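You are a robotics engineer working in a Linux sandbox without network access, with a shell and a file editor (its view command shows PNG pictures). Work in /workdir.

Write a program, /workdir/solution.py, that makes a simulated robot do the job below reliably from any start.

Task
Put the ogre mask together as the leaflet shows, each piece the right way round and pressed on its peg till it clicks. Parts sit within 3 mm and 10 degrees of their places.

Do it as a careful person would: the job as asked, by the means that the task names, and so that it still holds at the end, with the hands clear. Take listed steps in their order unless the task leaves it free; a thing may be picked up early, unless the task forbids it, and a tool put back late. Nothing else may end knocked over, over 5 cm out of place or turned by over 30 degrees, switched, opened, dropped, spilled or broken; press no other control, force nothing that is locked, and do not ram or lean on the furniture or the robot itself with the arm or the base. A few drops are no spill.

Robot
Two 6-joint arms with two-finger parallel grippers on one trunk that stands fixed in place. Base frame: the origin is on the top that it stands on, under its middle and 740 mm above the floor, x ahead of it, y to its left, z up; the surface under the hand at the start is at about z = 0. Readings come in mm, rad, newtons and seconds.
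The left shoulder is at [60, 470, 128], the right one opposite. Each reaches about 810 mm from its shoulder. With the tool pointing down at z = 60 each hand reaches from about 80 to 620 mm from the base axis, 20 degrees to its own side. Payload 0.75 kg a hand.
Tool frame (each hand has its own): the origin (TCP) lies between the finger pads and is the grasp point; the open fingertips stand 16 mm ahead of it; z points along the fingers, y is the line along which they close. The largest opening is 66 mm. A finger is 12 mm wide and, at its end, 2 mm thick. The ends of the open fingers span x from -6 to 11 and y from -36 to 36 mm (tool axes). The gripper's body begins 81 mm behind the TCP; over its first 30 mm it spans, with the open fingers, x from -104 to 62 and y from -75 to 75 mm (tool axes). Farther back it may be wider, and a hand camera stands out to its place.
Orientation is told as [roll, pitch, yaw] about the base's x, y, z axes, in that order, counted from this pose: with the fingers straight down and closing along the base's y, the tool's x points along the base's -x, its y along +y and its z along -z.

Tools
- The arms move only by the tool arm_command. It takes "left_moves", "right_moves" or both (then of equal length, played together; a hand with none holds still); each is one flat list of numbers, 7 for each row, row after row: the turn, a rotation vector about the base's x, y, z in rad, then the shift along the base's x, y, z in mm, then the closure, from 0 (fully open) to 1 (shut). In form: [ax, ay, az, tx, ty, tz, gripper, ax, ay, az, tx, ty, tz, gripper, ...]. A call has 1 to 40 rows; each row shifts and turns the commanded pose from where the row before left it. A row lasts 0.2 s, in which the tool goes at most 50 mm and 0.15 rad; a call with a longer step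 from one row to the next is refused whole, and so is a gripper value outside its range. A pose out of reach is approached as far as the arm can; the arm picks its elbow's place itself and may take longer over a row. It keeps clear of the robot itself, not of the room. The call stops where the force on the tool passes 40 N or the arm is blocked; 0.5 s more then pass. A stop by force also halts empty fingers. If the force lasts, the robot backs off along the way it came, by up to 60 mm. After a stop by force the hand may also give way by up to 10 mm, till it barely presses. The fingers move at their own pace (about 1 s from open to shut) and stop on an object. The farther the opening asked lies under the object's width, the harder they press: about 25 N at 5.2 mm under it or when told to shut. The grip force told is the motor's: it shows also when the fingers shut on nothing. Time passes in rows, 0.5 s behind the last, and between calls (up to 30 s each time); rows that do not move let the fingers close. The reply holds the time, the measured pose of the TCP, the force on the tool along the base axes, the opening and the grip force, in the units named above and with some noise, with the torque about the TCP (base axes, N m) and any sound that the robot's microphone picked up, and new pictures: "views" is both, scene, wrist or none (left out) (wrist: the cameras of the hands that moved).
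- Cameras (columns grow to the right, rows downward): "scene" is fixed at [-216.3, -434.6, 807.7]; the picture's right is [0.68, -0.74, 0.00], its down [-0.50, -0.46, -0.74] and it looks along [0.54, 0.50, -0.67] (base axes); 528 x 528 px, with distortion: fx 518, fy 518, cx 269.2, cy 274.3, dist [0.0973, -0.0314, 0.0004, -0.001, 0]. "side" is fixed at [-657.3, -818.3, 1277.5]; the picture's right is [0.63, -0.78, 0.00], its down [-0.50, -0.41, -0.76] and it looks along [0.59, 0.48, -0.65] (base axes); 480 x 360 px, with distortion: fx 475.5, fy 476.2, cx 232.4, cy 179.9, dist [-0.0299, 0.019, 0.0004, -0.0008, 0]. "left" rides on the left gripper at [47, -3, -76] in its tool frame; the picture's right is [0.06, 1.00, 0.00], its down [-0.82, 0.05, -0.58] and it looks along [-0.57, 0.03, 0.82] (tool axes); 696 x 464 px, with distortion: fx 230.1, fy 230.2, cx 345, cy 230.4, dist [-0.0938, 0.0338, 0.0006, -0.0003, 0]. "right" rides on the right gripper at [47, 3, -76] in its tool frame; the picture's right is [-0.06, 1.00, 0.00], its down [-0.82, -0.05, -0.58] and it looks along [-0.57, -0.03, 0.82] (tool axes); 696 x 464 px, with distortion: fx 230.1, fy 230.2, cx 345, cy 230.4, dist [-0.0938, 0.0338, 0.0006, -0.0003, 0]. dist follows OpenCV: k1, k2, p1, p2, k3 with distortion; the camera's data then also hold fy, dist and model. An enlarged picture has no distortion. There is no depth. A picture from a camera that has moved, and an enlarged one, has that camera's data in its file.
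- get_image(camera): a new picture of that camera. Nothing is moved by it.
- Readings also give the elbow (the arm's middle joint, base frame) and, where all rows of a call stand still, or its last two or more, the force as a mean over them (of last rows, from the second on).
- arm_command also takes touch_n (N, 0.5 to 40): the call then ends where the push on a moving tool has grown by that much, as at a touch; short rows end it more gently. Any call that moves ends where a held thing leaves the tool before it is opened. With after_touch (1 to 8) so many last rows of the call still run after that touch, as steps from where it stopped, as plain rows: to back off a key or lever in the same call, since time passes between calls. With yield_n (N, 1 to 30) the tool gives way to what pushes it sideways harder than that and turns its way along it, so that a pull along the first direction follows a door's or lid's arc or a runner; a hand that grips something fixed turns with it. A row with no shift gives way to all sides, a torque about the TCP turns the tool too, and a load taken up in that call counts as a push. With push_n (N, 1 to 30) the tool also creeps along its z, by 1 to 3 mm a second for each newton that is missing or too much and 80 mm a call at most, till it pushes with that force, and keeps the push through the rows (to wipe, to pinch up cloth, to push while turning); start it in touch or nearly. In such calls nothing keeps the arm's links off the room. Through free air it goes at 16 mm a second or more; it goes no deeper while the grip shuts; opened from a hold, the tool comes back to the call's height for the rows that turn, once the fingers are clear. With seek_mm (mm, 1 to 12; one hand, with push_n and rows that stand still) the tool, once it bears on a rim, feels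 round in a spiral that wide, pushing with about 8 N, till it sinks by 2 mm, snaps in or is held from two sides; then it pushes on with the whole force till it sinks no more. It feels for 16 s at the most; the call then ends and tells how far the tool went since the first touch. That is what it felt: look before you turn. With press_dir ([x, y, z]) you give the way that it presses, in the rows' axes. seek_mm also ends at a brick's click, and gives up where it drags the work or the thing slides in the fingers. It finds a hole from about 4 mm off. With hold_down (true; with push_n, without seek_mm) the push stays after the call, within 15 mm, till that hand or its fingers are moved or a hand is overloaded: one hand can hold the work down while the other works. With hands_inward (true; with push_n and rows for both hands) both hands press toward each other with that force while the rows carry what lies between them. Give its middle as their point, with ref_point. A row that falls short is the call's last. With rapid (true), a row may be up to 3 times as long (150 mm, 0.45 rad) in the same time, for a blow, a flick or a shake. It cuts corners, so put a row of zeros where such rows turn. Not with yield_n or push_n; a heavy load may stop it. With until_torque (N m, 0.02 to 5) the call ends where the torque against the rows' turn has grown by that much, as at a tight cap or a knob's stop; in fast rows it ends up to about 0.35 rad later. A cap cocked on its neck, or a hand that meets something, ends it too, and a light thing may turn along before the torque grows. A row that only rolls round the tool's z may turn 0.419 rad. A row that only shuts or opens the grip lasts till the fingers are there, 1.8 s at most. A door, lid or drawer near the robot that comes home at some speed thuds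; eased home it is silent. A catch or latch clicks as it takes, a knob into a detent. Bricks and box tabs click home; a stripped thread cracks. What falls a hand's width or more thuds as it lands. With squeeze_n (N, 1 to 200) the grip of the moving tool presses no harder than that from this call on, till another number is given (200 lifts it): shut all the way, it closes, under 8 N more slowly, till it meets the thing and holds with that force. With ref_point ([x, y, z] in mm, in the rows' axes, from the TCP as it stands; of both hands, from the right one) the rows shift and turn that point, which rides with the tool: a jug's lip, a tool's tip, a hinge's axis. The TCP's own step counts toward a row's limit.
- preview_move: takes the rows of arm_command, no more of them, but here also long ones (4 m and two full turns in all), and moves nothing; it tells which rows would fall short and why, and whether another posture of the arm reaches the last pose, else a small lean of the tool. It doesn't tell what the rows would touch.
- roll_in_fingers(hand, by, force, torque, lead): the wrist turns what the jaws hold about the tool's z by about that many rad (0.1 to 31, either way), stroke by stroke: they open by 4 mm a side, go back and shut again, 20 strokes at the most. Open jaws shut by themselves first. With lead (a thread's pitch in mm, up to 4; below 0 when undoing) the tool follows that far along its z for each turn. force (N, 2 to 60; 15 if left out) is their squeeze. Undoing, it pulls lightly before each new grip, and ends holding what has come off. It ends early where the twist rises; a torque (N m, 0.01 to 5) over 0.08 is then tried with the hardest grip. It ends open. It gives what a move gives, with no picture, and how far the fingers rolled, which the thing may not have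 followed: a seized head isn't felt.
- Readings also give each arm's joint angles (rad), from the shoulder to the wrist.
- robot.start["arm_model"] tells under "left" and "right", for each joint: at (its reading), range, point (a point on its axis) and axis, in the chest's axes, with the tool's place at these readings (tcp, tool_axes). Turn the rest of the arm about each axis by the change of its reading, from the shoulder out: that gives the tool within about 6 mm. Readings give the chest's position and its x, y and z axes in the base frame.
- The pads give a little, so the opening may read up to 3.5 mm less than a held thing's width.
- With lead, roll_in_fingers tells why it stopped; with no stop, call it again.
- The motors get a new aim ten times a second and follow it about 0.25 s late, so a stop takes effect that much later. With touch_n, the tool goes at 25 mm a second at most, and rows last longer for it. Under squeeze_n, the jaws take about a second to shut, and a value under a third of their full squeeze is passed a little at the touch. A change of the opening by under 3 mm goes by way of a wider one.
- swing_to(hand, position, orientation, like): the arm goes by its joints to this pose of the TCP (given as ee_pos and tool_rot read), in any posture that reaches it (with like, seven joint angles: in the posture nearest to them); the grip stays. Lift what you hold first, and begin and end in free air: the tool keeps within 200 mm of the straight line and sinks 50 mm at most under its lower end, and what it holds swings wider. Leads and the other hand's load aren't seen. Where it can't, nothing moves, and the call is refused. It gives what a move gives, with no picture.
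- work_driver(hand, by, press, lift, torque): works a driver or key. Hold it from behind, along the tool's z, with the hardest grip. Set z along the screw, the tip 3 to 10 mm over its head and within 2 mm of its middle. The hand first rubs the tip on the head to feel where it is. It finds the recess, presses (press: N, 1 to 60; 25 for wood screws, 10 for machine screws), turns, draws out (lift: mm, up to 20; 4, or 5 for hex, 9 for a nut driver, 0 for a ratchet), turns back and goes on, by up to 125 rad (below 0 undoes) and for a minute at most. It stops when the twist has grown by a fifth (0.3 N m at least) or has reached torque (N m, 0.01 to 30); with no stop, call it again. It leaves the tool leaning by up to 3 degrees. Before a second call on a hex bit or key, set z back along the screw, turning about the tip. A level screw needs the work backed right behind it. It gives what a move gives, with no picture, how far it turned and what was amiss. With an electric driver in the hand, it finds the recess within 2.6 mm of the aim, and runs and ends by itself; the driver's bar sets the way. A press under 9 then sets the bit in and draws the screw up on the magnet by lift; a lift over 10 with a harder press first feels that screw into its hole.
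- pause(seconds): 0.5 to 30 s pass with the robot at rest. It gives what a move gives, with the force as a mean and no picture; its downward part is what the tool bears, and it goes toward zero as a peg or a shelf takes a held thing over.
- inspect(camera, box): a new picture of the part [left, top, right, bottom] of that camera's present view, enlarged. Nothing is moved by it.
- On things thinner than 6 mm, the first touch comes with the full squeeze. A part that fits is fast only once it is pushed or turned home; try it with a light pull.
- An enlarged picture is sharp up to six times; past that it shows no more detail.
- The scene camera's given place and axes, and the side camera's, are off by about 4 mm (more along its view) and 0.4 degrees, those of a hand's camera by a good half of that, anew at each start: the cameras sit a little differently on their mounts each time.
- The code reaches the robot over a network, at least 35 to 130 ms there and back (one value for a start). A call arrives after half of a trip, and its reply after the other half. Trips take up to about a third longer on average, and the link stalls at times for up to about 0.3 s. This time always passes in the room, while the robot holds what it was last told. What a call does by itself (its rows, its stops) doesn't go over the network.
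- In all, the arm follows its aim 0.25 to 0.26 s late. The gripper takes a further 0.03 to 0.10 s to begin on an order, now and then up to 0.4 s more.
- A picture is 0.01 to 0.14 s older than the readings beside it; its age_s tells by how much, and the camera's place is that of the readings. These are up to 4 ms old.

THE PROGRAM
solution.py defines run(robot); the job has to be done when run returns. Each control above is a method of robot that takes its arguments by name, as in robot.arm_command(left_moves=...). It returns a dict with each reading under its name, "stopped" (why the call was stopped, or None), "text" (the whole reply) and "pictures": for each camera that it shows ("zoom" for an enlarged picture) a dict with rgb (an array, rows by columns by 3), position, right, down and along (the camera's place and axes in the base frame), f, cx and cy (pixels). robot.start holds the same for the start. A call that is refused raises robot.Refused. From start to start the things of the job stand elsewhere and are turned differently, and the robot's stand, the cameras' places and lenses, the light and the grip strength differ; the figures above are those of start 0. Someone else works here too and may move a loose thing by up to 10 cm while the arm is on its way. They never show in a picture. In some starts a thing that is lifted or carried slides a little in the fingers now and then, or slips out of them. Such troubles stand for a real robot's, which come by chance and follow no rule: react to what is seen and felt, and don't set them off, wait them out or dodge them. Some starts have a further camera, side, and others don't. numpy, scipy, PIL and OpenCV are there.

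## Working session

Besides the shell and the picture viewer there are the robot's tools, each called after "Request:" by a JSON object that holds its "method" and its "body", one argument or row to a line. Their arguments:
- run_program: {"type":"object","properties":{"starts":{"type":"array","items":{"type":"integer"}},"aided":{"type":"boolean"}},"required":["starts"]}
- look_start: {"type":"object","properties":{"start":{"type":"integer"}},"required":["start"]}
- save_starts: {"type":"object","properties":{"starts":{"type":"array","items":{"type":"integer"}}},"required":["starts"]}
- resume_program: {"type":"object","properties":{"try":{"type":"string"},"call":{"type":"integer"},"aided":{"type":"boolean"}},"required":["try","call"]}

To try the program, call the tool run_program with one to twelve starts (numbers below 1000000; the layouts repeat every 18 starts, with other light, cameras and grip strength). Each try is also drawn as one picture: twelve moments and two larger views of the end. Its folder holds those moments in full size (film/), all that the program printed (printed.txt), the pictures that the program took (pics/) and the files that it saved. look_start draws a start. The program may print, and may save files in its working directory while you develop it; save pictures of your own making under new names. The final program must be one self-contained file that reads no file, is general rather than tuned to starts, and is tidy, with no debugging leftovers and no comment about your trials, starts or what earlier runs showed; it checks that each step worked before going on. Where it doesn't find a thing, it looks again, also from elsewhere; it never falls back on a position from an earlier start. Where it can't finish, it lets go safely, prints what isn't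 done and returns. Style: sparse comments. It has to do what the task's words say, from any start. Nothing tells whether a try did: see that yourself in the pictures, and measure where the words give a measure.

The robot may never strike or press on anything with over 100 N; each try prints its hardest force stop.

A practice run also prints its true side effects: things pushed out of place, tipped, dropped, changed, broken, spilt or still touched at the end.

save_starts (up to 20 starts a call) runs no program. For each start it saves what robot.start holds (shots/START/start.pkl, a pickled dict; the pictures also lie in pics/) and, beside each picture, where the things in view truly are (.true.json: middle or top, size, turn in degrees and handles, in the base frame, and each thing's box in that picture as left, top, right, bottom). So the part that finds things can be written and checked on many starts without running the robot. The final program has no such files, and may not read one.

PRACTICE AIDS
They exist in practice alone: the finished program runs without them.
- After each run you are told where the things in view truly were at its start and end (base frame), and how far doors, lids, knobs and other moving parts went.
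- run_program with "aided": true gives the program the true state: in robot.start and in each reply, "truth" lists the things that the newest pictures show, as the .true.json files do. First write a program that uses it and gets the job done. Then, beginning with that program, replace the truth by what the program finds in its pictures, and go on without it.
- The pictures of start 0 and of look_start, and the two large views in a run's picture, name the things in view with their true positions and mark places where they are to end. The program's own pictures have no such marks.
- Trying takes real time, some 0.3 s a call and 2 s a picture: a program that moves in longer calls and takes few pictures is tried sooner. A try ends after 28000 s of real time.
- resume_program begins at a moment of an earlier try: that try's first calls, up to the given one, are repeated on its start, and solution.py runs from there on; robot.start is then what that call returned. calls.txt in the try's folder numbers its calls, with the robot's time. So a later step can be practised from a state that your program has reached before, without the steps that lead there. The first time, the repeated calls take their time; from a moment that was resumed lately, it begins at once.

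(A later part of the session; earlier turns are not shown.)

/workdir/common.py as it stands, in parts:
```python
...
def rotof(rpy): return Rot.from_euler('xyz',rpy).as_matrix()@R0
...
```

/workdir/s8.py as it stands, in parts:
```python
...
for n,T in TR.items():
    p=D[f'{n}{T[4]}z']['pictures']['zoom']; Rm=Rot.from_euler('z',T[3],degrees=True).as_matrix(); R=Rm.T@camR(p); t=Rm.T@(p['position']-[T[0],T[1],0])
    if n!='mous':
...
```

View /workdir/v/a.png

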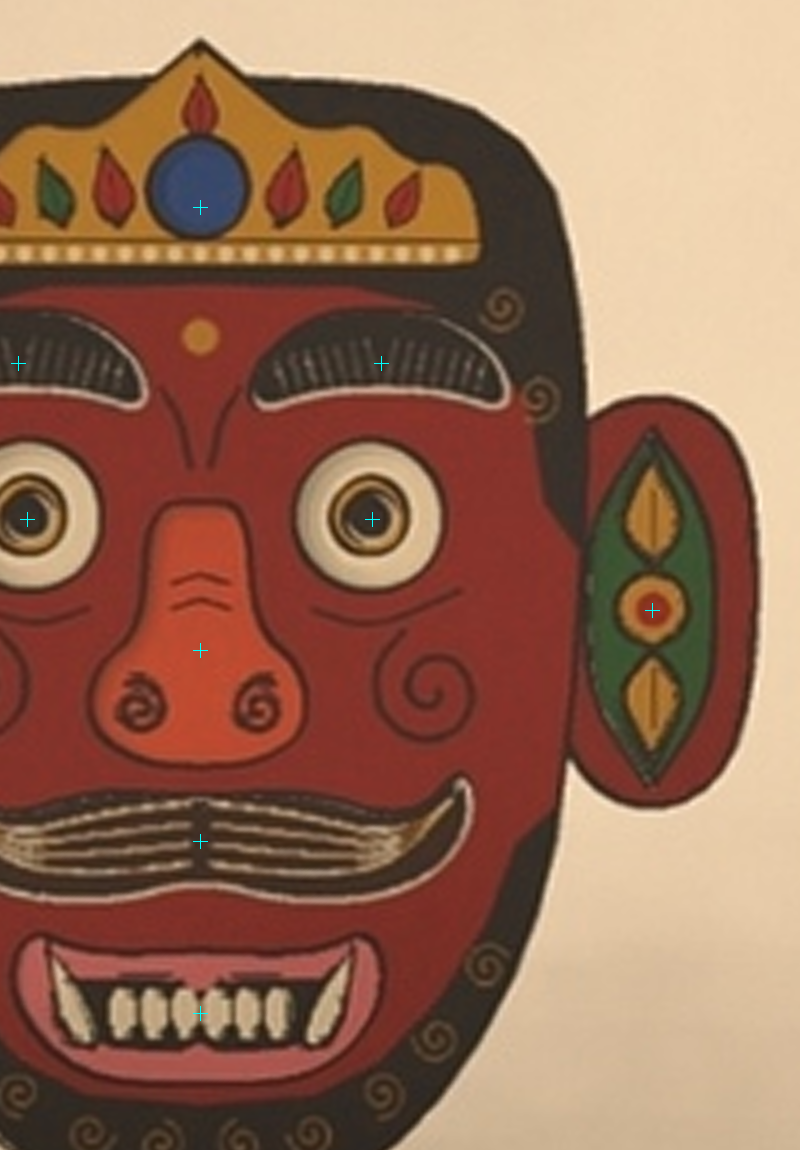

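View /workdir/v/b.png

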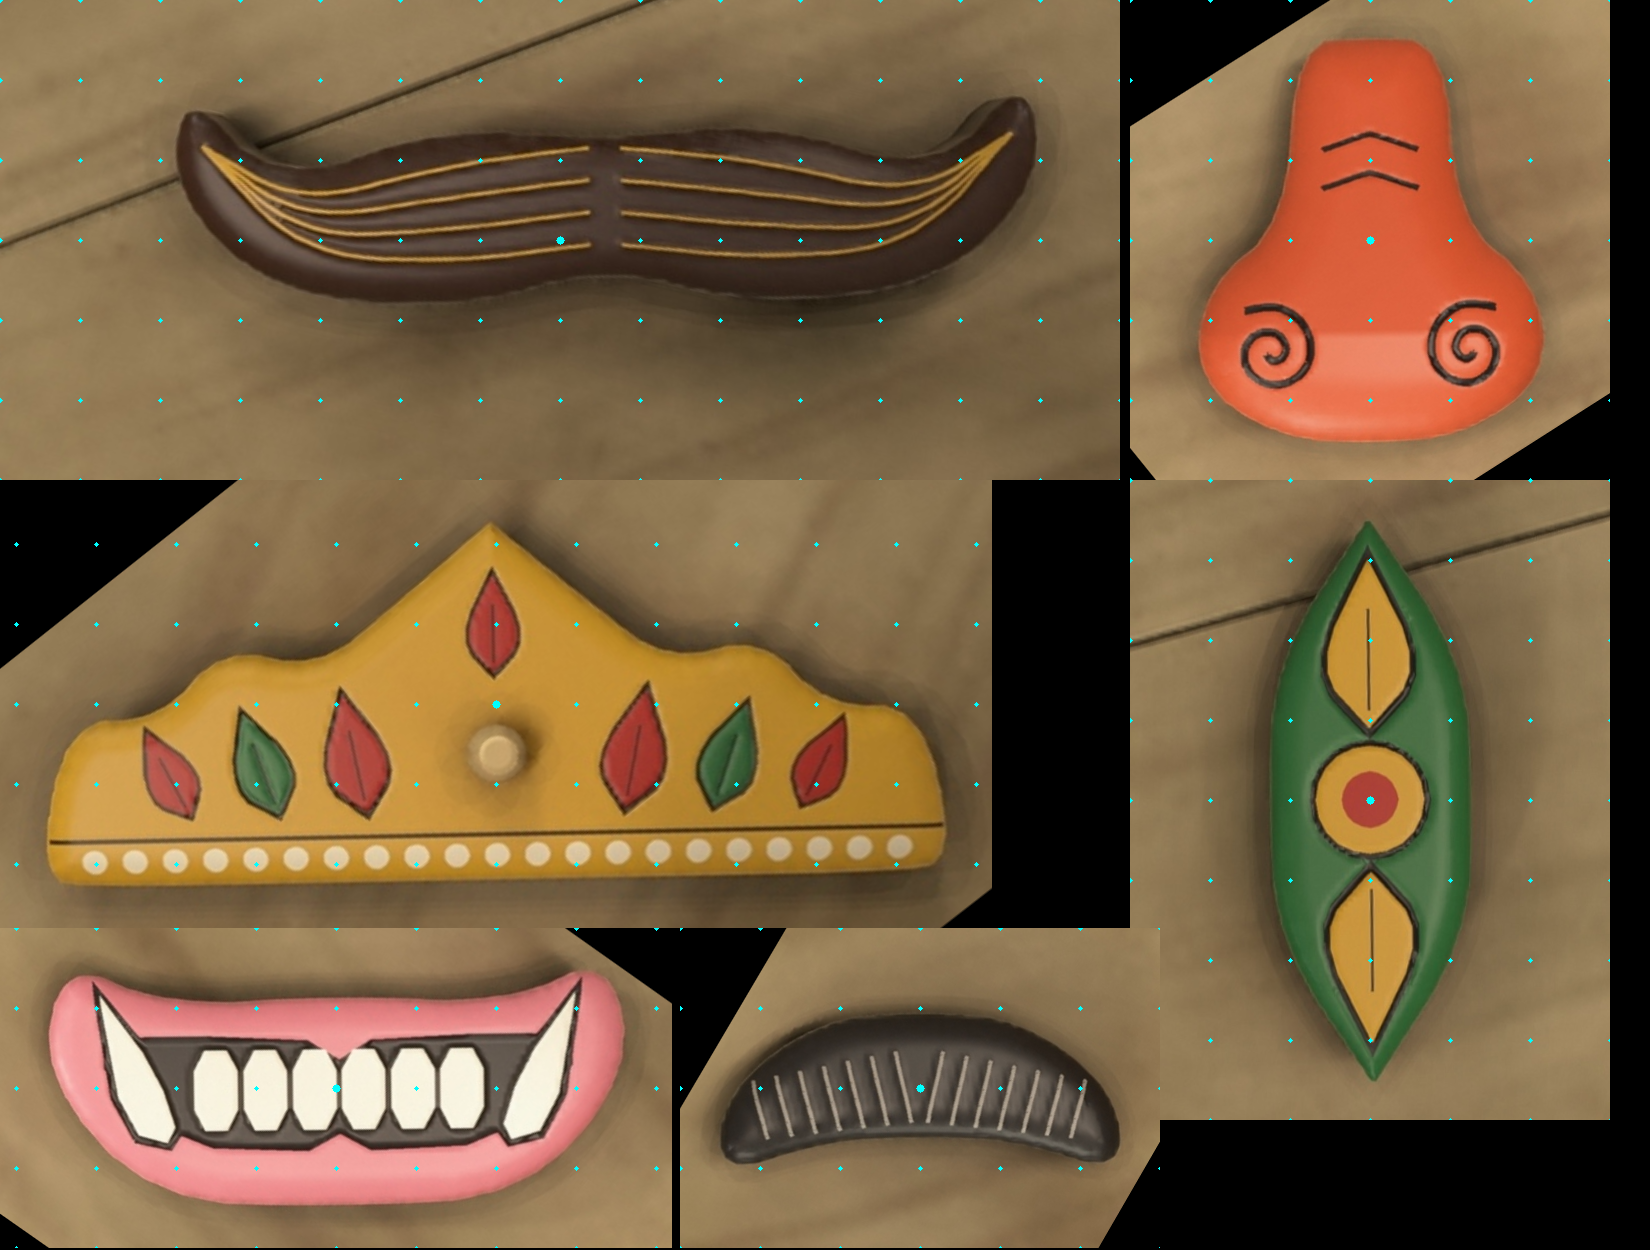

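```bash
cd /workdir; mkdir -p src; cat > src/a_head.py <<'E'
"""Puts the ogre mask together in the leaflet's order.

The arm's readings are off by some millimetres and degrees, so every grasp and every
fit is steered by the hand cameras: drawn models of the mask and of each piece are
fitted to the pictures. Lengths are in mm; poses are 4 x 4 matrices.
"""
import cv2
import numpy as np
from scipy.spatial.transform import Rotation


def pose(shift=(0, 0, 0), turn=(0, 0, 0)):
    m = np.eye(4)
    m[:3, :3] = Rotation.from_rotvec(np.array(turn, float)).as_matrix()
    m[:3, 3] = shift
    return m


def flat(x, y, z, yaw=0.0):
    return pose((x, y, z), (0, 0, yaw))


def inv(m):
    return np.linalg.inv(m)


def carry(m, points):
    return np.asarray(points, float) @ m[:3, :3].T + m[:3, 3]


def turn_of(m):
    return Rotation.from_matrix(m[:3, :3]).as_rotvec()


def yaw_of(m):
    return np.arctan2(m[1, 0] - m[0, 1], m[0, 0] + m[1, 1])


def tilt_of(m):
    return np.arccos(np.clip(m[2, 2], -1, 1))


def wrap(angle):
    return (angle + np.pi) % (2 * np.pi) - np.pi


def norm(v):
    return np.linalg.norm(v, axis=-1)


def unit(v):
    return v / np.maximum(norm(v), 1e-9)[..., None]


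E
cat > src/b_models.py <<'E'
# ---------------------------------------------------------------- models

WOOD, PALE, RED, BLACK = (160, 135, 90), (205, 175, 120), (190, 55, 45), (50, 44, 40)
GOLD, WHITE, GREEN, BLUE = (205, 150, 45), (225, 215, 190), (55, 100, 48), (42, 68, 130)
ORANGE, PINK, BROWN = (225, 90, 48), (235, 135, 140), (70, 46, 34)


def path(*numbers):
    return np.array(numbers, float).reshape(-1, 2)


def whole(half):
    """The closed outline of which this is the right half, from the top down."""
    return np.vstack([half, half[-2:0:-1] * (-1, 1)])


def oval(x, y, a, b=None, n=32):
    t = (np.arange(n) + 0.5) * 2 * np.pi / n
    return np.c_[x + a * np.sin(t), y + (b or a) * np.cos(t)]


def oblong(x, y, a, b):
    return path(a, b, a, -b, -a, -b, -a, b) + (x, y)


def spiral(x, y, start, outer, inner, sweep):
    t = np.linspace(0, 1, 60)
    angle, radius = np.radians(start + sweep * t), outer + (inner - outer) * t
    return np.c_[x + radius * np.cos(angle), y + radius * np.sin(angle)]


def leaf(x0, y0, x1, y1, width):
    along = np.array([x1 - x0, y1 - y0])
    half = whole(path(0, 1, 0.72, 0.64, 1, 0.44, 0.93, 0.27, 0, 0))
    return (x0, y0) + half[:, 1:] * along + half[:, :1] * width * unit(along[::-1] * (1, -1))


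def resample(line, step, closed):
    """Points at even steps along a line, with their left-hand normals."""
    line = np.vstack([line, line[:1]]) if closed else line
    run = np.r_[0, np.cumsum(norm(np.diff(line, axis=0)))]
    count = max(2, int(round(run[-1] / step)))
    at = lambda s: np.c_[np.interp(s, run, line[:, 0]), np.interp(s, run, line[:, 1])]
    s = (np.arange(count) + 0.5) * run[-1] / count
    return at(s), unit(at(s + 0.2) - at(s - 0.2))[:, ::-1] * (-1, 1)


def lookup(image, uv):
    """Bilinear values of an image at points (..., 2); 0 outside it."""
    grid = uv.reshape(-1, uv.shape[-2], 2).astype(np.float32)
    values = cv2.remap(image, grid, None, cv2.INTER_LINEAR)
    return values.reshape(uv.shape[:-1] + image.shape[2:])


def fill(image, uv, colour, line=cv2.LINE_8):
    cv2.fillPoly(image, [np.round(np.clip(uv, -1e5, 1e5) * 16).astype(np.int32)], colour, line, 4)


class Model:
    """An upright body with a rounded, painted top. Marks are (colour, line, width),
    filled where the width is 0, and are painted on both sides of the y axis."""
    SCALE = 8

    def __init__(self, colour, outline, wall, top, rounding, marks=(), ridge=None):
        self.colour, self.outline, self.marks = colour, outline, marks
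        self.wall, self.top, self.rounding, self.ridge = wall, top, rounding, ridge
        self.radius = norm(outline).max()
        self.rim, self.outward = resample(outline, 1.2, True)
        self.span = int(self.radius) + 10
        size = 2 * self.span * self.SCALE + 1
        inside = np.zeros((size, size), np.uint8)
        fill(inside, self.texel(outline), 1)
        self.depth = np.maximum(cv2.distanceTransform(inside, cv2.DIST_L2, 5) - 1, 0) / self.SCALE
        texture = np.full((size, size, 3), colour, np.uint8)
        edges = []
        for paint, line, width in marks:
            for side in (1, -1) if abs(line[:, 0].min() + line[:, 0].max()) > 0.1 else (1,):
                uv = self.texel(line * (side, 1))
                if width:
                    cv2.polylines(texture, [np.round(uv * 16).astype(np.int32)], False, paint,
                                  max(1, round(width * self.SCALE) - 1), cv2.LINE_AA, 4)
                else:
                    fill(texture, uv, paint)
                edges.append(np.hstack(resample(line * (side, 1), 1.5, not width)))
        self.edges = np.vstack(edges) if edges else np.zeros((0, 4))
        self.texture = texture
        self.blurred = {}

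    def texel(self, xy):
        return (xy + self.span) * self.SCALE

    def height(self, xy):
        top = self.top if self.ridge is None else np.interp(xy[..., 1], *self.ridge.T)
        inset = np.minimum(lookup(self.depth, self.texel(xy)) / self.rounding, 1)
        return self.wall + (top - self.wall) * np.sqrt(1 - (1 - inset) ** 2)

    def surface(self, xy):
        return np.concatenate([xy, self.height(xy)[..., None]], -1)

    def paint(self, xy, blur):
        if blur not in self.blurred:
            self.blurred[blur] = cv2.GaussianBlur(self.texture, (0, 0), blur * self.SCALE)
        return lookup(self.blurred[blur], self.texel(xy)).astype(np.float32)

    def rings(self):
        """The body as level rings of points, from its foot up."""
        insets = self.rounding * np.array([0, 0.03, 0.08, 0.15, 0.25, 0.4, 0.6, 0.85])
        xy = self.rim - insets[:, None, None] * self.outward
        stray = lookup(self.depth, self.texel(xy)) < 0.4 * insets[:, None] - 0.1
        upper = self.surface(np.where(stray[..., None], self.rim, xy))
        return np.concatenate([[np.c_[self.rim, np.zeros(len(self.rim))]], upper])


class Mask(Model):
    """The blank. Its origin is the foot of the nose's peg; y runs to the forehead."""

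    def height(self, xy):
        return np.where(abs(xy[..., 0]) > 76, EAR_LEVEL, 0.0)


FACE_Z, EAR_LEVEL, PEG_HEIGHT = 30.0, -15.7, 8.0
FLAT_PEGS = [(0, 0, 0), (0, 88.55, 0), (0, -38.3, 0), (0, -72.7, 0), (36.35, 57.4, 0), (90.5, 8, EAR_LEVEL)]
EYE_PEG = (34.45, 26.2, 0)
JEWEL_PEG = (0, 4.2, 15)

MASK = Mask(WOOD, whole(path(0, 110, 40, 107, 55, 102, 68, 89, 75, 50, 76, 10, 74, -30, 62, -66, 46, -90,
                             24, -105, 0, -108)), 0, 0, 1, [])
MASK_MARKS = [
    (BLACK, whole(path(0, 72.8, 30.6, 72.4, 46.9, 68.4, 58.5, 60.4, 66.4, 47, 69, 29.2, 74.6, 21.3)), 0)]

E
python3 - <<'E'
s=open('/workdir/src/b_models.py').read()
s=s[:s.index("MASK = Mask(")]
s=s.replace('''class Mask(Model):
    """The blank. Its origin is the foot of the nose's peg; y runs to the forehead."""
''','''class Mask(Model):
    """The blank. Its origin is the foot of the nose's peg; y runs to the forehead."""

    def __init__(self, outline, ear, skin, marks):
        grounds = [(RED, ear, 0), (BLACK, outline, 0)]
        super().__init__(WOOD, outline, 0, 0, 1, grounds + [(RED, skin, 0)] + marks)
        rounded = lookup(self.depth, self.texel(self.edges[None, :, :2]))[0] < 5
        on_ear = (abs(self.edges[:, 0]) > 78) & (abs(self.edges[:, 0]) < 103) & (abs(self.edges[:, 1] - 8) < 8)
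        self.edges = self.edges[~rounded | on_ear]
''')
s+='''MASK = Mask(
    whole(path(0, 110, 40, 107, 55, 102, 68, 89, 75, 50, 76, 10, 73, -30, 62, -66, 46, -90, 24, -105, 0, -108)),
    path(90, 50, 104, 44, 110, 28, 110, -8, 104, -25, 90, -31, 76, -25, 72, 10, 76, 44),
    whole(path(0, 72.8, 30.6, 72.4, 46.9, 68.4, 58.5, 60.4, 66.4, 47, 69, 29.2, 76, 19.3, 73, -29.4, 63.4, -38.4,
               57.2, -55, 48.6, -69, 36.4, -82, 22.9, -89.3, 0, -91.2)),
    [(PALE, oblong(x, y, 11.3, 6.2), 0) for x, y, _ in FLAT_PEGS]
    + [(PALE, oval(*EYE_PEG[:2], 10.1), 0), (GOLD, oval(0, 62.55, 3.6), 0),
       (BLACK, spiral(46.35, -8.2, 114, 12.57, 1.54, 601), 0.9),
       (BLACK, path(8, 52.3, 4.5, 46, 3.2, 41.7, 2.1, 36.4), 0.9),
       (BLACK, path(22.8, 7.8, 28.1, 6, 33.8, 5.3, 40, 6.6, 52.4, 12), 0.9)]
    + [(PALE, spiral(x, y, a, 4.6, 0.5, 610), 0.7) for x, y, a in [
        (60.4, 68.4, -156), (67.45, 50.3, -123), (57.3, -63.2, 17), (47.2, -77.5, 170), (36.3, -88.6, -101),
        (22.1, -96.75, 180), (8, -98.7, 101)]])

'''
open('/workdir/src/b_models.py','w').write(s)
E
cat > src/c_parts.py <<'E'
# Each piece has its origin under its socket and lies as on the mask.
PIECES = {
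    'nose': Model(ORANGE, whole(path(0, 29.3, 5.5, 29.2, 8, 26.6, 9.7, 21, 10.1, 13.6, 11.6, 7.4, 14.6, 2.8, 18, -0.3,
                                     20.5, -4.4, 21.5, -9.5, 20.3, -14.2, 17, -18.3, 11, -21.5, 5, -22.5, 0, -22.6)),
                  15, 30, 12,
                  [(BLACK, spiral(12, -10.5, 62, 6.8, 0.8, 660), 0.8),
                   (BLACK, path(-6, 14.8, 0, 16.9, 6, 14.8), 0.6), (BLACK, path(-6, 9.9, 0, 11.9, 6, 9.9), 0.6)],
                  ridge=path(-14, 30, -8, 30, 30, 19)),
    'eye': Model(WHITE, oval(0, 0, 15, n=48), 11, 19, 15, [(GOLD, oval(0, 0, 7.55), 0), (BLACK, oval(0, 0, 4.95), 0)]),
    'diadem': Model(GOLD, whole(path(0, 33.4, 8, 26.5, 16, 20, 19.5, 17.6, 24, 16.4, 29, 17.1, 33, 17, 37, 14.5, 41, 11,
                                     45, 9.2, 50, 8.8, 53.5, 5.5, 56, 0, 57, -6, 56.6, -10, 54.5, -11.7, 0, -11.7)),
                    12, 15, 3,
                    [(RED, leaf(0, 13.8, 0, 27.6, 3.4), 0), (RED, leaf(16.2, -3.7, 19.5, 12.7, 4.1), 0),
                     (GREEN, leaf(27.7, -3.6, 32.2, 10.5, 3.7), 0), (RED, leaf(38.8, -3.6, 44.5, 8, 3.2), 0),
                     (BLACK, path(-53, -6.2, 53, -6.2), 0.45)]),
    'eyebrow': Model(BLACK, whole(path(0, 9.4, 7, 8.9, 14, 6.8, 20, 3.2, 24, -1.5, 25.4, -6, 24.6, -8.8, 22.5, -9.5,
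                                       18, -8.6, 10, -6.8, 0, -6)),
                     11.5, 15, 4,
                     [(WHITE, path(2.9 + 3.05 * i, 4.75 - 0.62 * i, 1.05 + 3.05 * i, -4 - 0.36 * i), 0.4)
                      for i in range(7)]),
    'mouth': Model(PINK, whole(path(0, 11.5, 12, 11.4, 20, 11.8, 27, 13.5, 31, 14.6, 34, 13.8, 36.3, 10, 36.5, 5.5,
                                    34.5, -0.5, 30.5, -6.5, 25, -11.3, 19, -14, 12, -14.8, 0, -14.8)),
                   11.5, 15, 4,
                   [(BLACK, whole(path(0, 3.7, 3.5, 6.3, 25, 6.6, 31.2, 13.6, 30.2, 4, 27.6, -4.2, 25.4, -7.3, 21.4, -7.4,
                                       20, -6, 17, -7.4, 4, -7.6, 0, -6)), 0),
                    (WHITE, path(30.5, 12, 29.5, 4, 27, -4, 25, -6.6, 21.8, -6.7, 21, -4.5, 23.5, 1, 27.5, 7), 0)]
                   + [(WHITE, oval(x, 0, 3, 5.5, 8), 0) for x in (3.2, 9.5, 15.7)]),
    'moustache': Model(BROWN, whole(path(0, 7.8, 8, 8.4, 18, 8, 28, 6.2, 36, 4.4, 42, 5, 46, 8.3, 49.5, 11.8, 52, 12.4,
                                         53.8, 9, 53.8, 4.5, 51.2, -0.8, 46.2, -6, 40.2, -9.8, 32, -11.9, 23, -12.3,
                                         13, -11.3, 6, -9.8, 0, -9.4)),
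                       11.5, 15, 4,
                       [(GOLD, path(2, 6.6, 12, 5.9, 24, 3.7, 33, 1.6, 38, 1.4, 43, 2.8, 47, 5.3, 50.3, 7.6), 0.55),
                        (GOLD, path(2, 2.6, 12, 2, 24, 0.4, 33, -0.8, 38, -0.7, 43, 1.3, 47, 4.5), 0.55),
                        (GOLD, path(2, -1.4, 12, -2.2, 24, -3.5, 32, -3.8, 38, -2.8, 43, 0), 0.55),
                        (GOLD, path(2, -5.4, 12, -6.3, 24, -7, 31, -6.6, 37, -4.8, 43, -1.2, 47, 3.3), 0.55)]),
    'ear ornament': Model(GREEN, whole(path(0, 36, 5, 28.5, 9, 21.5, 11.7, 14.5, 12.8, 7, 12.9, 0, 12.8, -7,
                                            11.7, -14.5, 9, -21.5, 5, -28.5, 0, -36)),
                          16.5, 20, 4,
                          [(GOLD, leaf(0, 9.2, 0, 30.8, 5.4), 0), (GOLD, leaf(0, -9.2, 0, -30.8, 5.4), 0),
                           (GOLD, oval(0, 0, 7.1), 0), (RED, oval(0, 0, 3.6), 0)]),
    'jewel': Model(BLUE, oval(0, 0, 10, n=48), 9, 16, 10),
}


E
cat > src/d_vision.py <<'E'
# ---------------------------------------------------------------- vision

class View:
    """One picture; `read` is its camera's pose by the arm's readings."""

    def __init__(self, picture):
        self.rgb = np.asarray(picture['rgb'], np.float32)
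        self.f, self.fy = picture['f'], picture.get('fy', picture['f'])
        self.centre = np.array([picture['cx'], picture['cy']])
        self.dist = picture.get('dist', np.zeros(5))
        axes = np.array([picture['right'], picture['down'], picture['along']]).T
        self.read = pose(picture['position'], Rotation.from_matrix(axes).as_rotvec())
        self.size = np.array(self.rgb.shape[1::-1])

    def pixel(self, points):
        """Where points given in the camera's frame show."""
        xy = np.clip(points[..., :2] / np.maximum(points[..., 2:], 1e-3), -3, 3)
        x, y = xy[..., 0], xy[..., 1]
        r2 = x * x + y * y
        k1, k2, p1, p2 = self.dist[:4]
        gain = 1 + k1 * r2 + k2 * r2 * r2
        u = x * gain + 2 * p1 * x * y + p2 * (r2 + 2 * x * x)
        v = y * gain + p1 * (r2 + 2 * y * y) + 2 * p2 * x * y
        return np.stack([u * self.f, v * self.fy], -1) + self.centre

    def shows(self, uv, margin=1):
        return ((uv >= margin) & (uv <= self.size - 1 - margin)).all(-1)

    def blank(self):
        return np.zeros(self.rgb.shape[:2], np.uint8)

    def cover(self, image, points):
        """Marks the convex hull of points given in the camera's frame."""
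        points = points[points[:, 2] > 5]
        if len(points) > 2:
            fill(image, cv2.convexHull(self.pixel(points).astype(np.float32))[:, 0], 255)

    def cover_piece(self, image, model, place):
        rings = self.pixel(carry(place, model.rings()))
        for ring in [rings[0] + (rings[1] - rings[0]) * t for t in np.linspace(0, 1, 8)] + list(rings[2:]):
            fill(image, ring, 255)

    def rectify(self, plane, xs, ys):
        """The picture on a grid of a plane whose pose in the camera's frame is given."""
        x, y = np.meshgrid(xs, ys)
        uv = self.pixel(carry(plane, np.dstack([x, y, 0 * x])))
        return lookup(self.rgb, uv), uv


def silhouette(model, view, place):
    """The points of a body that bound its image, and the ways outward from them."""
    rings = model.rings()
    eye = inv(place)[:3, 3]
    tangent = np.c_[model.outward[:, ::-1] * (-1, 1), np.zeros(len(model.rim))]
    outward = unit(np.cross(tangent, eye - rings[1]))
    points = rings[np.argmax((rings * outward).sum(-1), 0), np.arange(len(model.rim))]
    body = view.blank()
    view.cover_piece(body, model, place)
    free = lookup(body, view.pixel(carry(place, points + 1.0 * outward))[None])[0] < 128
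    return points[free], outward[free]


def find_edges(model, view, place, hidden, step, reach):
    """Looks for the model's edges along their normals. Gives the model's points, their
    normals, where they were seen, how well they matched, and how many were looked for."""
    half = 5
    offsets = np.arange(-half - reach, half + reach + 1)[:, None] * step
    middle = slice(reach, reach + 2 * half + 1)
    xy = model.edges[:, None, :2] + offsets * model.edges[:, None, 2:]
    lines, wanted = np.zeros((0, len(offsets), 3)), np.zeros((0, 2 * half + 1, 3))
    if len(xy):
        wanted = model.paint(xy[:, middle], 0.8 * step)
        core = model.surface(xy[:, middle])
        way = (core[:, half + 2] - core[:, half - 2]) / (4 * step)
        way[:, 2] = np.clip(way[:, 2], -1, 1)
        lines = core[:, half, None] + offsets * way[:, None]
    if model is not MASK:
        points, outward = silhouette(model, view, place)
        lines = np.vstack([lines, points[:, None] + offsets * outward[:, None]])
        blend = np.clip(0.5 + offsets[middle] / (2.5 * step), 0, 1)
        border = blend * np.array(WOOD) + (1 - blend) * np.array(model.colour)
        wanted = np.vstack([wanted, np.repeat(border[None], len(points), 0)])
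    seen = carry(place, lines)
    uv = view.pixel(seen)
    usable = view.shows(uv[:, middle]).all(1) & (lookup(hidden, uv[:, middle]).max(1) == 0)
    wanted = wanted - wanted.mean(1, keepdims=True)
    contrast = norm(wanted.reshape(len(wanted), -1))
    usable &= contrast > 25
    if usable.sum() < 6:
        return None
    lines, uv, wanted, contrast = lines[usable], uv[usable], wanted[usable], contrast[usable]
    blur = 0.6 * step * view.f / np.median(seen[usable, half + reach, 2])
    values = lookup(cv2.GaussianBlur(view.rgb, (0, 0), max(blur, 0.3)), uv)
    windows = np.lib.stride_tricks.sliding_window_view(values, 2 * half + 1, 1)
    windows = windows - windows.mean(-1, keepdims=True)
    product = np.einsum('nscw,nwc->ns', windows, wanted) / contrast[:, None]
    match = product / np.sqrt((windows ** 2).sum((-1, -2)) + 150)
    shifts = np.arange(-reach, reach + 1)
    score = product * np.abs(match) * (1 - 0.3 * (shifts / reach) ** 2)
    best, rows = score.argmax(1), np.arange(len(score))
    inner = np.clip(best, 1, 2 * reach - 1)
    a, b, c = (product[rows, inner + i] for i in (-1, 0, 1))
    shift = (shifts[inner] + np.clip(0.5 * (a - c) / np.minimum(a - 2 * b + c, -1e-6), -1, 1)) * step
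    quality = np.where(best == inner, np.clip((match[rows, best] - 0.45) / 0.3, 0, 1), 0)
    points = lines[:, half + reach]
    normals = (lines[:, -1] - points) / offsets[-1]
    return points, normals, carry(place, points + shift[:, None] * normals), quality


class Fit:
    """A model's pose in the camera's frame (`place`), the share of its visible edges
    that agree with it, and how firmly the picture fixes it (`firmness`, 6 x 6)."""

    def __init__(self, place, share=0.0, count=0, firmness=None):
        self.place, self.share, self.count = place, share, count
        self.firmness = np.zeros((6, 6)) if firmness is None else firmness


def fit_model(model, view, guess, hidden, slack, steps, prior=None):
    """Refines a pose. `slack` is how far it may be off along and about the model's axes."""
    prior = guess if prior is None else prior
    result = Fit(guess)
    stiffness = np.diag(1 / np.array(slack, float) ** 2)
    place = guess
    for step, reach in steps:
        found = find_edges(model, view, place, hidden, step, reach)
        if found is None:
            return Fit(guess)
        points, normals, seen, quality = found
        tangents = np.cross(normals, (0, 0, 1))
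        planes = unit(np.cross(seen, tangents @ place[:3, :3].T))
        for tolerance in np.array([4, 3, 2, 1.5, 1, 1]) * step:
            across = planes @ place[:3, :3]
            error = (carry(place, points) * planes).sum(1)
            slope = np.hstack([across, np.cross(points, across)])
            weight = quality / (1 + (error / tolerance) ** 2) ** 2 / (3 * step) ** 2
            firmness = slope.T @ (slope * weight[:, None])
            drift = inv(prior) @ place
            pull = slope.T @ (weight * error) + stiffness @ np.r_[drift[:3, 3], turn_of(drift)]
            change = -np.linalg.solve(firmness + stiffness, pull)
            place = place @ pose(change[:3], change[3:])
        agree = quality * (abs(error) < 1.5 * step)
        result = Fit(place, agree.mean(), agree.sum(), firmness)
    return result


E
cat > build.sh <<'E'
cd /workdir; cat src/[a-d]_*.py > vis.py
E
sh build.sh; cat > dbg.py <<'E'
from vis import *
import pickle
def load(run):
    L=pickle.load(open(f'runs/{run}/log.pkl','rb'))
    for d in L:
        for p in d['pictures'].values(): p['rgb']=cv2.imdecode(p['jpg'],1)
    return L
def overlay(view,model,place,im=None,col=(0,255,255)):
    im=np.clip(view.rgb,0,255).astype(np.uint8).copy() if im is None else im
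    P=[model.surface(model.edges[None,:,:2])[0]] if len(model.edges) else []
    if model is not MASK: P.append(silhouette(model,view,place)[0])
    for u in view.pixel(carry(place,np.vstack(P))):
        if view.shows(u): cv2.circle(im,tuple(np.round(u*16).astype(int)),18,col,-1,cv2.LINE_AA,4)
    return im
def sheet(I,n,name='a',w=None):
    if w: I=[cv2.resize(i,(w,w*460//696),interpolation=cv2.INTER_AREA) for i in I]
    else: I=[i[:460] for i in I]
    I=I+[I[0]*0]*(-len(I)%n)
    cv2.imwrite(f'/workdir/v/{name}.png',np.vstack([np.hstack(I[r:r+n]) for r in range(0,len(I),n)])[...,::-1])
np.set_printoptions(precision=2,suppress=True,linewidth=170)
E
cat > t1.py <<'E'
from dbg import *
import time
L=load('005_start10'); Z=[d['pictures']['zoom'] for d in L if d['tag'].endswith('z')]; W=[d['pictures']['right'] for d in L if d['tag'][0]=='m' and not d['tag'].endswith('z')]
poses=pickle.load(open('poses3.pkl','rb')); I=[]
PEGS=[np.array(p)*(s,1,1) for p in FLAT_PEGS+[EYE_PEG] for s in (1,-1)]
def hid(v,place):
    h=v.blank()
    for p in PEGS:
        o=oval(0,0,5.2,n=12) if abs(p[0])==EYE_PEG[0] else oblong(0,0,7.1,3.5)
        v.cover(h,carry(place,np.vstack([np.c_[o,0*o[:,0]],np.c_[o*.8,0*o[:,0]+8]])+p))
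    return h
rng=np.random.default_rng(0)
for z,w,(R,t) in zip(Z,W,poses):
    C=np.eye(4); C[:3,:3]=R; C[:3,3]=t+[0,4.8,0]; true=inv(C)
    out=[]
    for p in (z,w):
        v=View(p); g=true@pose(rng.normal(0,1.5,3),rng.normal(0,.02,3)); t0=time.time()
        f=fit_model(MASK,v,g,v.blank(),[8,8,8,.1,.1,.1],[(1.2,6),(.8,4)])
        f=fit_model(MASK,v,f.place,hid(v,f.place),[8,8,8,.1,.1,.1],[(.5,3),(.3,3)])
        d=inv(true)@f.place; out.append(f'{d[:3,3]} {np.degrees(turn_of(d))} {f.share:.2f} {f.count:.0f}')
        if p is z: I.append(overlay(v,MASK,f.place))
    print(*out,round(time.time()-t0,2))
sheet([I[i] for i in (2,9,13,17)],2)
E
python3 t1.py
```

```text
[ 0.    0.11 -0.42] [ 0.03 -0.01 -0.01] 0.99 990 [ 0.41 -0.28 -1.16] [-0.04  0.16  0.  ] 0.71 685 0.08
[-0.06  0.09 -0.39] [-0.01 -0.02 -0.  ] 0.98 1026 [ 0.42  0.06 -1.17] [ 0.05 -0.03 -0.01] 0.73 711 0.06
[-0.09  0.03 -0.45] [-0.08 -0.02  0.01] 0.98 1026 [ 0.25  0.35 -1.52] [ 0.06  0.2  -0.01] 0.72 680 0.06
[-0.15 -0.07 -0.16] [ 0.09 -0.3  -0.  ] 0.97 1014 [-0.2   0.31 -1.07] [ 0.02  0.09 -0.03] 0.71 673 0.06
[-0.19 -0.05 -0.03] [ 0.08 -0.29 -0.07] 0.94 916 [ 0.09  0.2  -0.45] [ 0.06 -0.63 -0.13] 0.70 615 0.06
[-0.34  0.33 -0.6 ] [ 0.16 -0.2  -0.11] 0.97 915 [ 0.05  0.22 -0.96] [ 0.08 -0.35 -0.14] 0.75 647 0.06
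[ 0.1   0.46 -0.61] [ 0.15  0.03 -0.01] 0.97 926 [ 0.37  0.12 -1.02] [ 0.1   0.01 -0.08] 0.77 673 0.06
[ 0.2   0.17 -0.43] [-0.05  0.14  0.02] 0.96 986 [ 0.18 -0.28 -0.99] [-0.11  0.5  -0.  ] 0.72 678 0.06
[ 0.31  0.16 -0.42] [-0.07  0.08 -0.03] 0.96 946 [ 0.24 -0.16 -1.05] [-0.02  0.38 -0.06] 0.71 641 0.06
[-0.07  0.04  0.31] [-0.5  -0.23 -0.04] 0.98 612 [-0.06 -0.41 -0.06] [-0.55  0.19 -0.08] 0.91 774 0.06
[-0.16 -0.04  0.17] [-0.13 -0.46 -0.04] 0.94 630 [ 0.18 -0.33 -0.31] [-0.41  0.02 -0.02] 0.84 825 0.06
[-0.11  0.15 -0.45] [-0.09  0.08  0.01] 0.98 481 [ 0.26  0.07 -0.45] [-0.18 -0.05 -0.03] 0.91 819 0.1
[-0.17  0.08 -0.31] [ 0.14 -0.16 -0.03] 0.78 699 [ 0.2   0.3  -0.56] [ 0.02 -0.27 -0.03] 0.62 581 0.06
[-0.15  0.18 -0.47] [-0.07 -0.09 -0.01] 0.89 621 [ 0.22 -0.1  -0.91] [-0.16 -0.17 -0.03] 0.76 708 0.06
[-0.17 -0.06  0.2 ] [-0.37 -0.45  0.03] 0.68 457 [ 0.15 -0.37 -0.16] [-0.46 -0.56  0.04] 0.62 570 0.06
[ 0.03  0.1  -0.17] [-0.14  0.01  0.04] 0.89 494 [ 0.26  0.29 -0.69] [0.08 0.21 0.01] 0.85 828 0.06
[-0.12 -0.05 -0.12] [ 0.22 -0.2  -0.08] 0.92 901 [ 0.34  0.28 -0.52] [ 0.25 -0.42 -0.12] 0.60 488 0.06
[-0.22  0.11 -0.26] [ 0.17 -0.03 -0.  ] 0.90 814 [ 0.37  0.15 -0.37] [ 0.2  -0.12 -0.07] 0.65 541 0.06
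```

View /workdir/v/a.png

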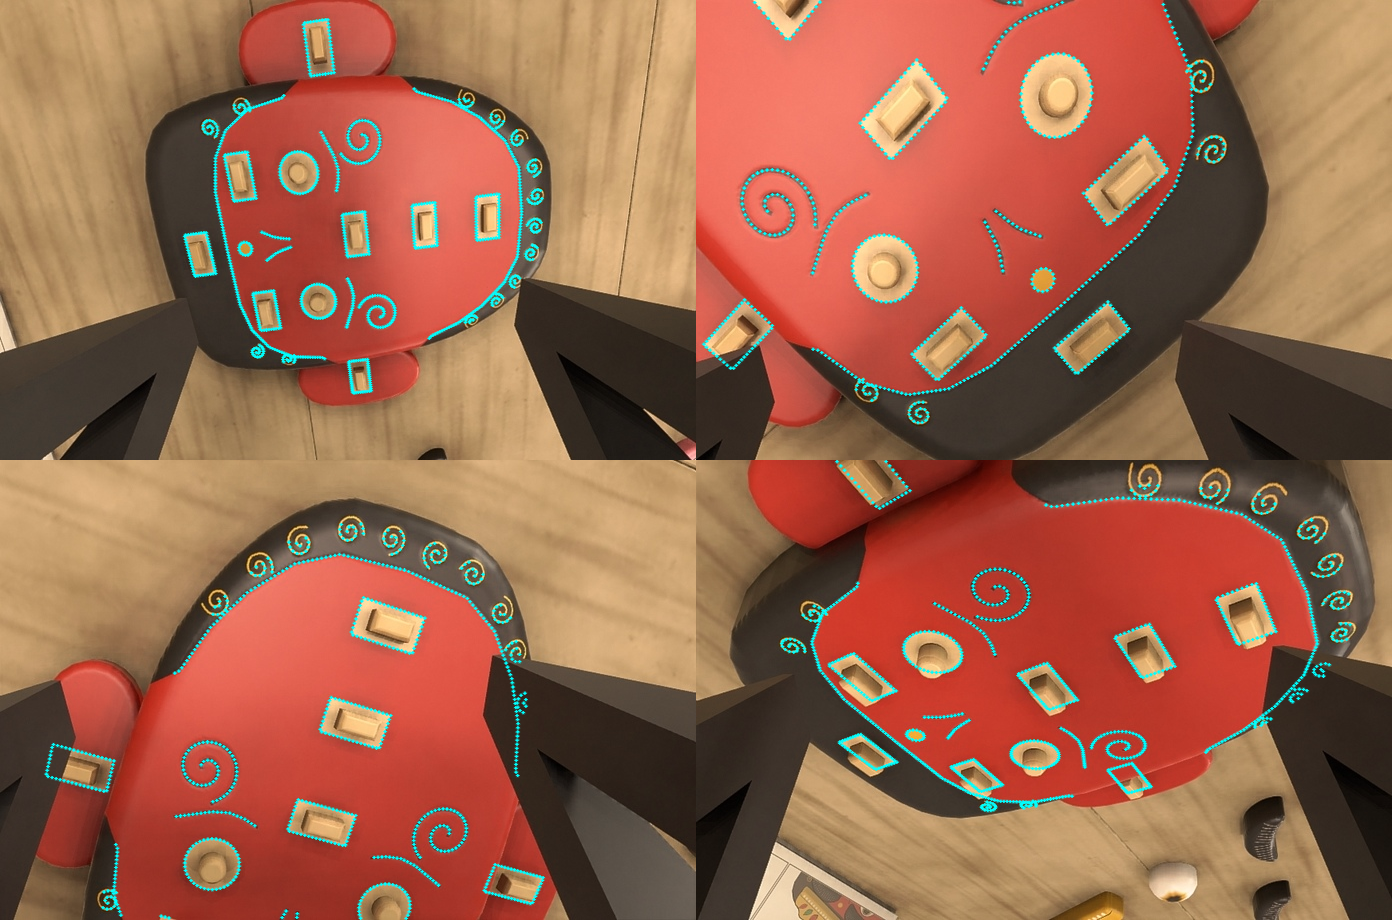

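```bash
cd /workdir; cat > t2.py <<'E'
from dbg import *
from common import rotof
L=load('006_start10'); D={d['tag']:d for d in L}
for t in ('grip0','grip0.3','grip0.5','grip0.7'):
  for tag,c in ((t+'z','zoom'),(t,'right')):
    if c=='right' and t!='grip0.7': continue
    d=D[tag]; v=View(d['pictures'][c]); T=np.eye(4); T[:3,:3]=rotof(D[t]['right_tool_rot']); T[:3,3]=D[t]['right_ee_pos']
    X=inv(T)@View(D[t]['pictures']['right']).read
    m=cv2.morphologyEx((v.rgb.max(2)<105).astype(np.uint8),cv2.MORPH_OPEN,np.ones((3,3)))
    print(tag,D[t]['right_grip_width'],X[:3,3],np.degrees(turn_of(X)))
    for k in cv2.findContours(m,0,1)[0]:
        if cv2.contourArea(k)>15000:
            a=cv2.approxPolyDP(k,2.5,True)[:,0]; a=a[v.shows(a,3)]
            r=np.c_[(a-v.centre)/v.f,np.ones(len(a))]@X[:3,:3].T
            # ray hits at the tip plane z=16
            P=X[:3,3]+r*((16-X[2,3])/r[:,2:])
            if c=='zoom': print('  ',[(tuple(map(int,u)),tuple(np.round(p[:2],1).tolist())) for u,p in zip(a,P)])
sheet([D[t]['pictures']['zoom']['rgb'] for t in ('grip0z','grip0.3z')],2)
E
python3 t2.py
```

```text
grip0z 66.0 [ 46.8    1.97 -76.08] [-26.9  -28.62  90.2 ]
   [((131, 244), (9.1, -34.1)), ((121, 244), (9.2, -35.6)), ((146, 303), (-1.2, -34.3))]
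   [((681, 165), (16.4, 48.2)), ((643, 175), (15.2, 43.1)), ((659, 184), (13.8, 45.7)), ((661, 190), (12.8, 46.2)), ((654, 202), (11.1, 45.5)), ((653, 229), (6.8, 46.3)), ((646, 231), (6.5, 45.3)), ((581, 218), (9.2, 35.0)), ((568, 219), (9.2, 33.1)), ((559, 280), (-1.1, 33.1)), ((616, 417), (-30.2, 47.4)), ((505, 404), (-25.9, 26.5)), ((474, 405), (-25.8, 20.8)), ((618, 421), (-31.2, 48.0))]
grip0.3z 46.3 [ 46.82   1.83 -76.02] [-26.95 -28.65  90.14]
   [((196, 241), (8.9, -24.0)), ((178, 243), (8.8, -26.9)), ((42, 454), (-33.1, -62.8)), ((207, 301), (-1.6, -24.3))]
   [((688, 150), (18.4, 48.6)), ((679, 159), (17.2, 47.6)), ((648, 173), (15.5, 43.6)), ((659, 185), (13.6, 45.6)), ((652, 200), (11.4, 45.0)), ((650, 224), (7.6, 45.5)), ((646, 227), (7.1, 45.0)), ((658, 256), (2.2, 47.9)), ((513, 222), (9.1, 24.7)), ((501, 222), (9.3, 22.9)), ((495, 283), (-1.0, 22.7)), ((536, 402), (-25.8, 32.1)), ((535, 405), (-26.5, 32.0)), ((509, 401), (-25.3, 27.1)), ((504, 404), (-25.9, 26.2)), ((539, 410), (-27.7, 32.8))]
grip0.5z 33.0 [ 46.68   1.93 -75.92] [-26.96 -28.66  90.13]
   [((238, 238), (8.9, -17.3)), ((229, 238), (9.0, -18.7)), ((247, 300), (-1.9, -17.6))]
   [((457, 225), (9.0, 16.3)), ((454, 287), (-1.5, 16.3)), ((493, 418), (-29.3, 24.6)), ((476, 427), (-31.3, 21.5)), ((467, 448), (-36.5, 20.1)), ((481, 430), (-32.1, 22.5)), ((492, 428), (-31.7, 24.5)), ((496, 430), (-32.2, 25.3)), ((500, 447), (-36.6, 26.4)), ((488, 448), (-36.7, 24.1)), ((488, 451), (-37.5, 24.2)), ((498, 452), (-37.9, 26.1)), ((500, 449), (-37.1, 26.5)), ((471, 225), (8.9, 18.4))]
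grip0.7z 20.1 [ 46.85   2.07 -75.87] [-26.96 -28.66  90.19]
   [((281, 237), (8.9, -10.5)), ((271, 236), (9.2, -12.0)), ((288, 295), (-1.1, -10.6))]
   [((414, 228), (9.1, 9.9)), ((413, 288), (-1.1, 9.8)), ((432, 229), (8.8, 12.7))]
grip0.7 20.1 [ 46.85   2.07 -75.87] [-26.96 -28.66  90.19]
```

View /workdir/v/a.png

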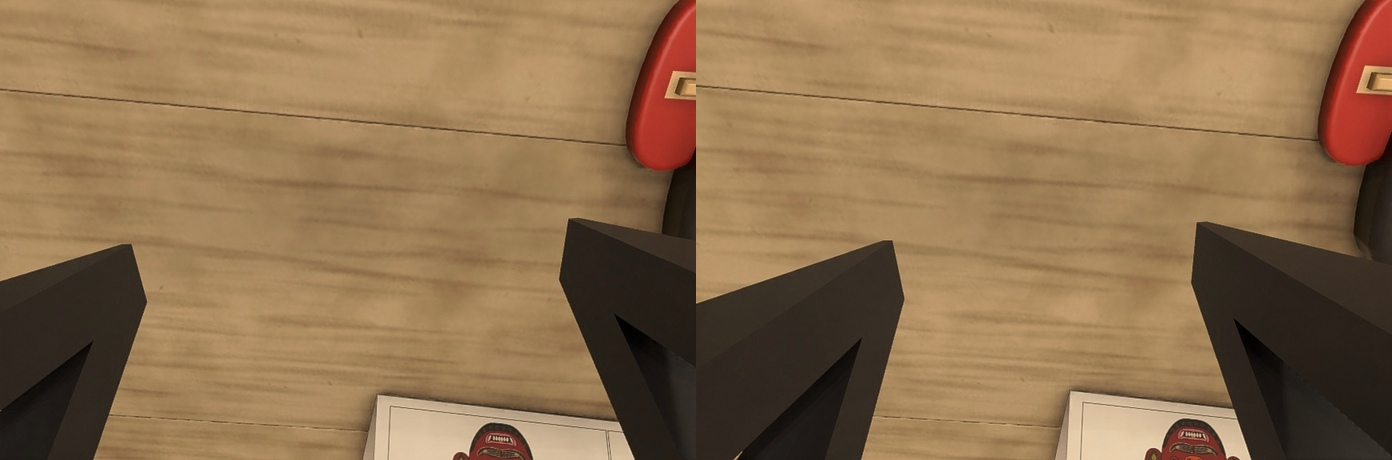

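```bash
cd /workdir; cat > t3.py <<'E'
from dbg import *
from common import rotof
I=[]
for h in ('left','right'):
  for i in range(18):
    d=pickle.load(open(f'shots/{i}/start.pkl','rb')); v=View(d['pictures'][h]); T=np.eye(4); T[:3,:3]=rotof(d[h+'_tool_rot']); T[:3,3]=d[h+'_ee_pos']
    X=inv(T)@v.read
    xs=np.arange(-45,45,.25); ys=np.arange(-10,20,.25)
    plane=inv(X)@pose((0,0,16))@np.array([[0,-1,0,0],[1,0,0,0],[0,0,1,0],[0,0,0,1.]])
    o,_=v.rectify(plane,xs,-ys[::-1]); o=o.astype(np.uint8)
    for y in(-33,33):
        for x in (-1.3,9.1): cv2.circle(o,(int((y+45)*4),int((20-x)*4)),1,(0,255,255),-1)
    if i<12: I.append(np.hstack([o[:,:100],o[:,-100:]]))
    if i<6: print(h,i,X[:3,3],np.degrees(turn_of(X)),d[h+'_grip_width'])
cv2.imwrite('v/a.png',cv2.resize(np.vstack([np.hstack(I[r:r+6]) for r in range(0,24,6)]),None,fx=1.3,fy=1.3)[...,::-1])
E
python3 t3.py
```

```text
left 0 [ 48.05  -1.71 -75.64] [-27.96 -26.46  83.55] 65.7
left 1 [ 46.02  -1.26 -75.62] [-28.18 -26.43  83.57] 65.8
left 2 [ 45.92  -3.91 -75.43] [-28.18 -26.46  83.53] 66.1
left 3 [ 45.9   -1.36 -75.37] [-28.01 -26.38  83.64] 66.0
left 4 [ 45.68  -3.98 -75.29] [-28.03 -26.42  83.54] 66.3
left 5 [ 45.53  -2.41 -75.51] [-28.02 -26.47  83.68] 65.8
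right 0 [ 47.95   1.99 -76.3 ] [-26.81 -28.55  90.12] 66.1
right 1 [ 48.08   3.62 -76.52] [-26.89 -28.56  90.2 ] 66.0
right 2 [ 46.22   3.87 -76.54] [-26.94 -28.54  90.12] 66.2
right 3 [ 48.27   3.52 -76.22] [-26.79 -28.59  90.22] 66.2
right 4 [ 46.33   4.12 -76.46] [-26.87 -28.53  90.2 ] 66.1
right 5 [ 47.24   4.02 -76.3 ] [-26.82 -28.61  90.2 ] 66.0
```

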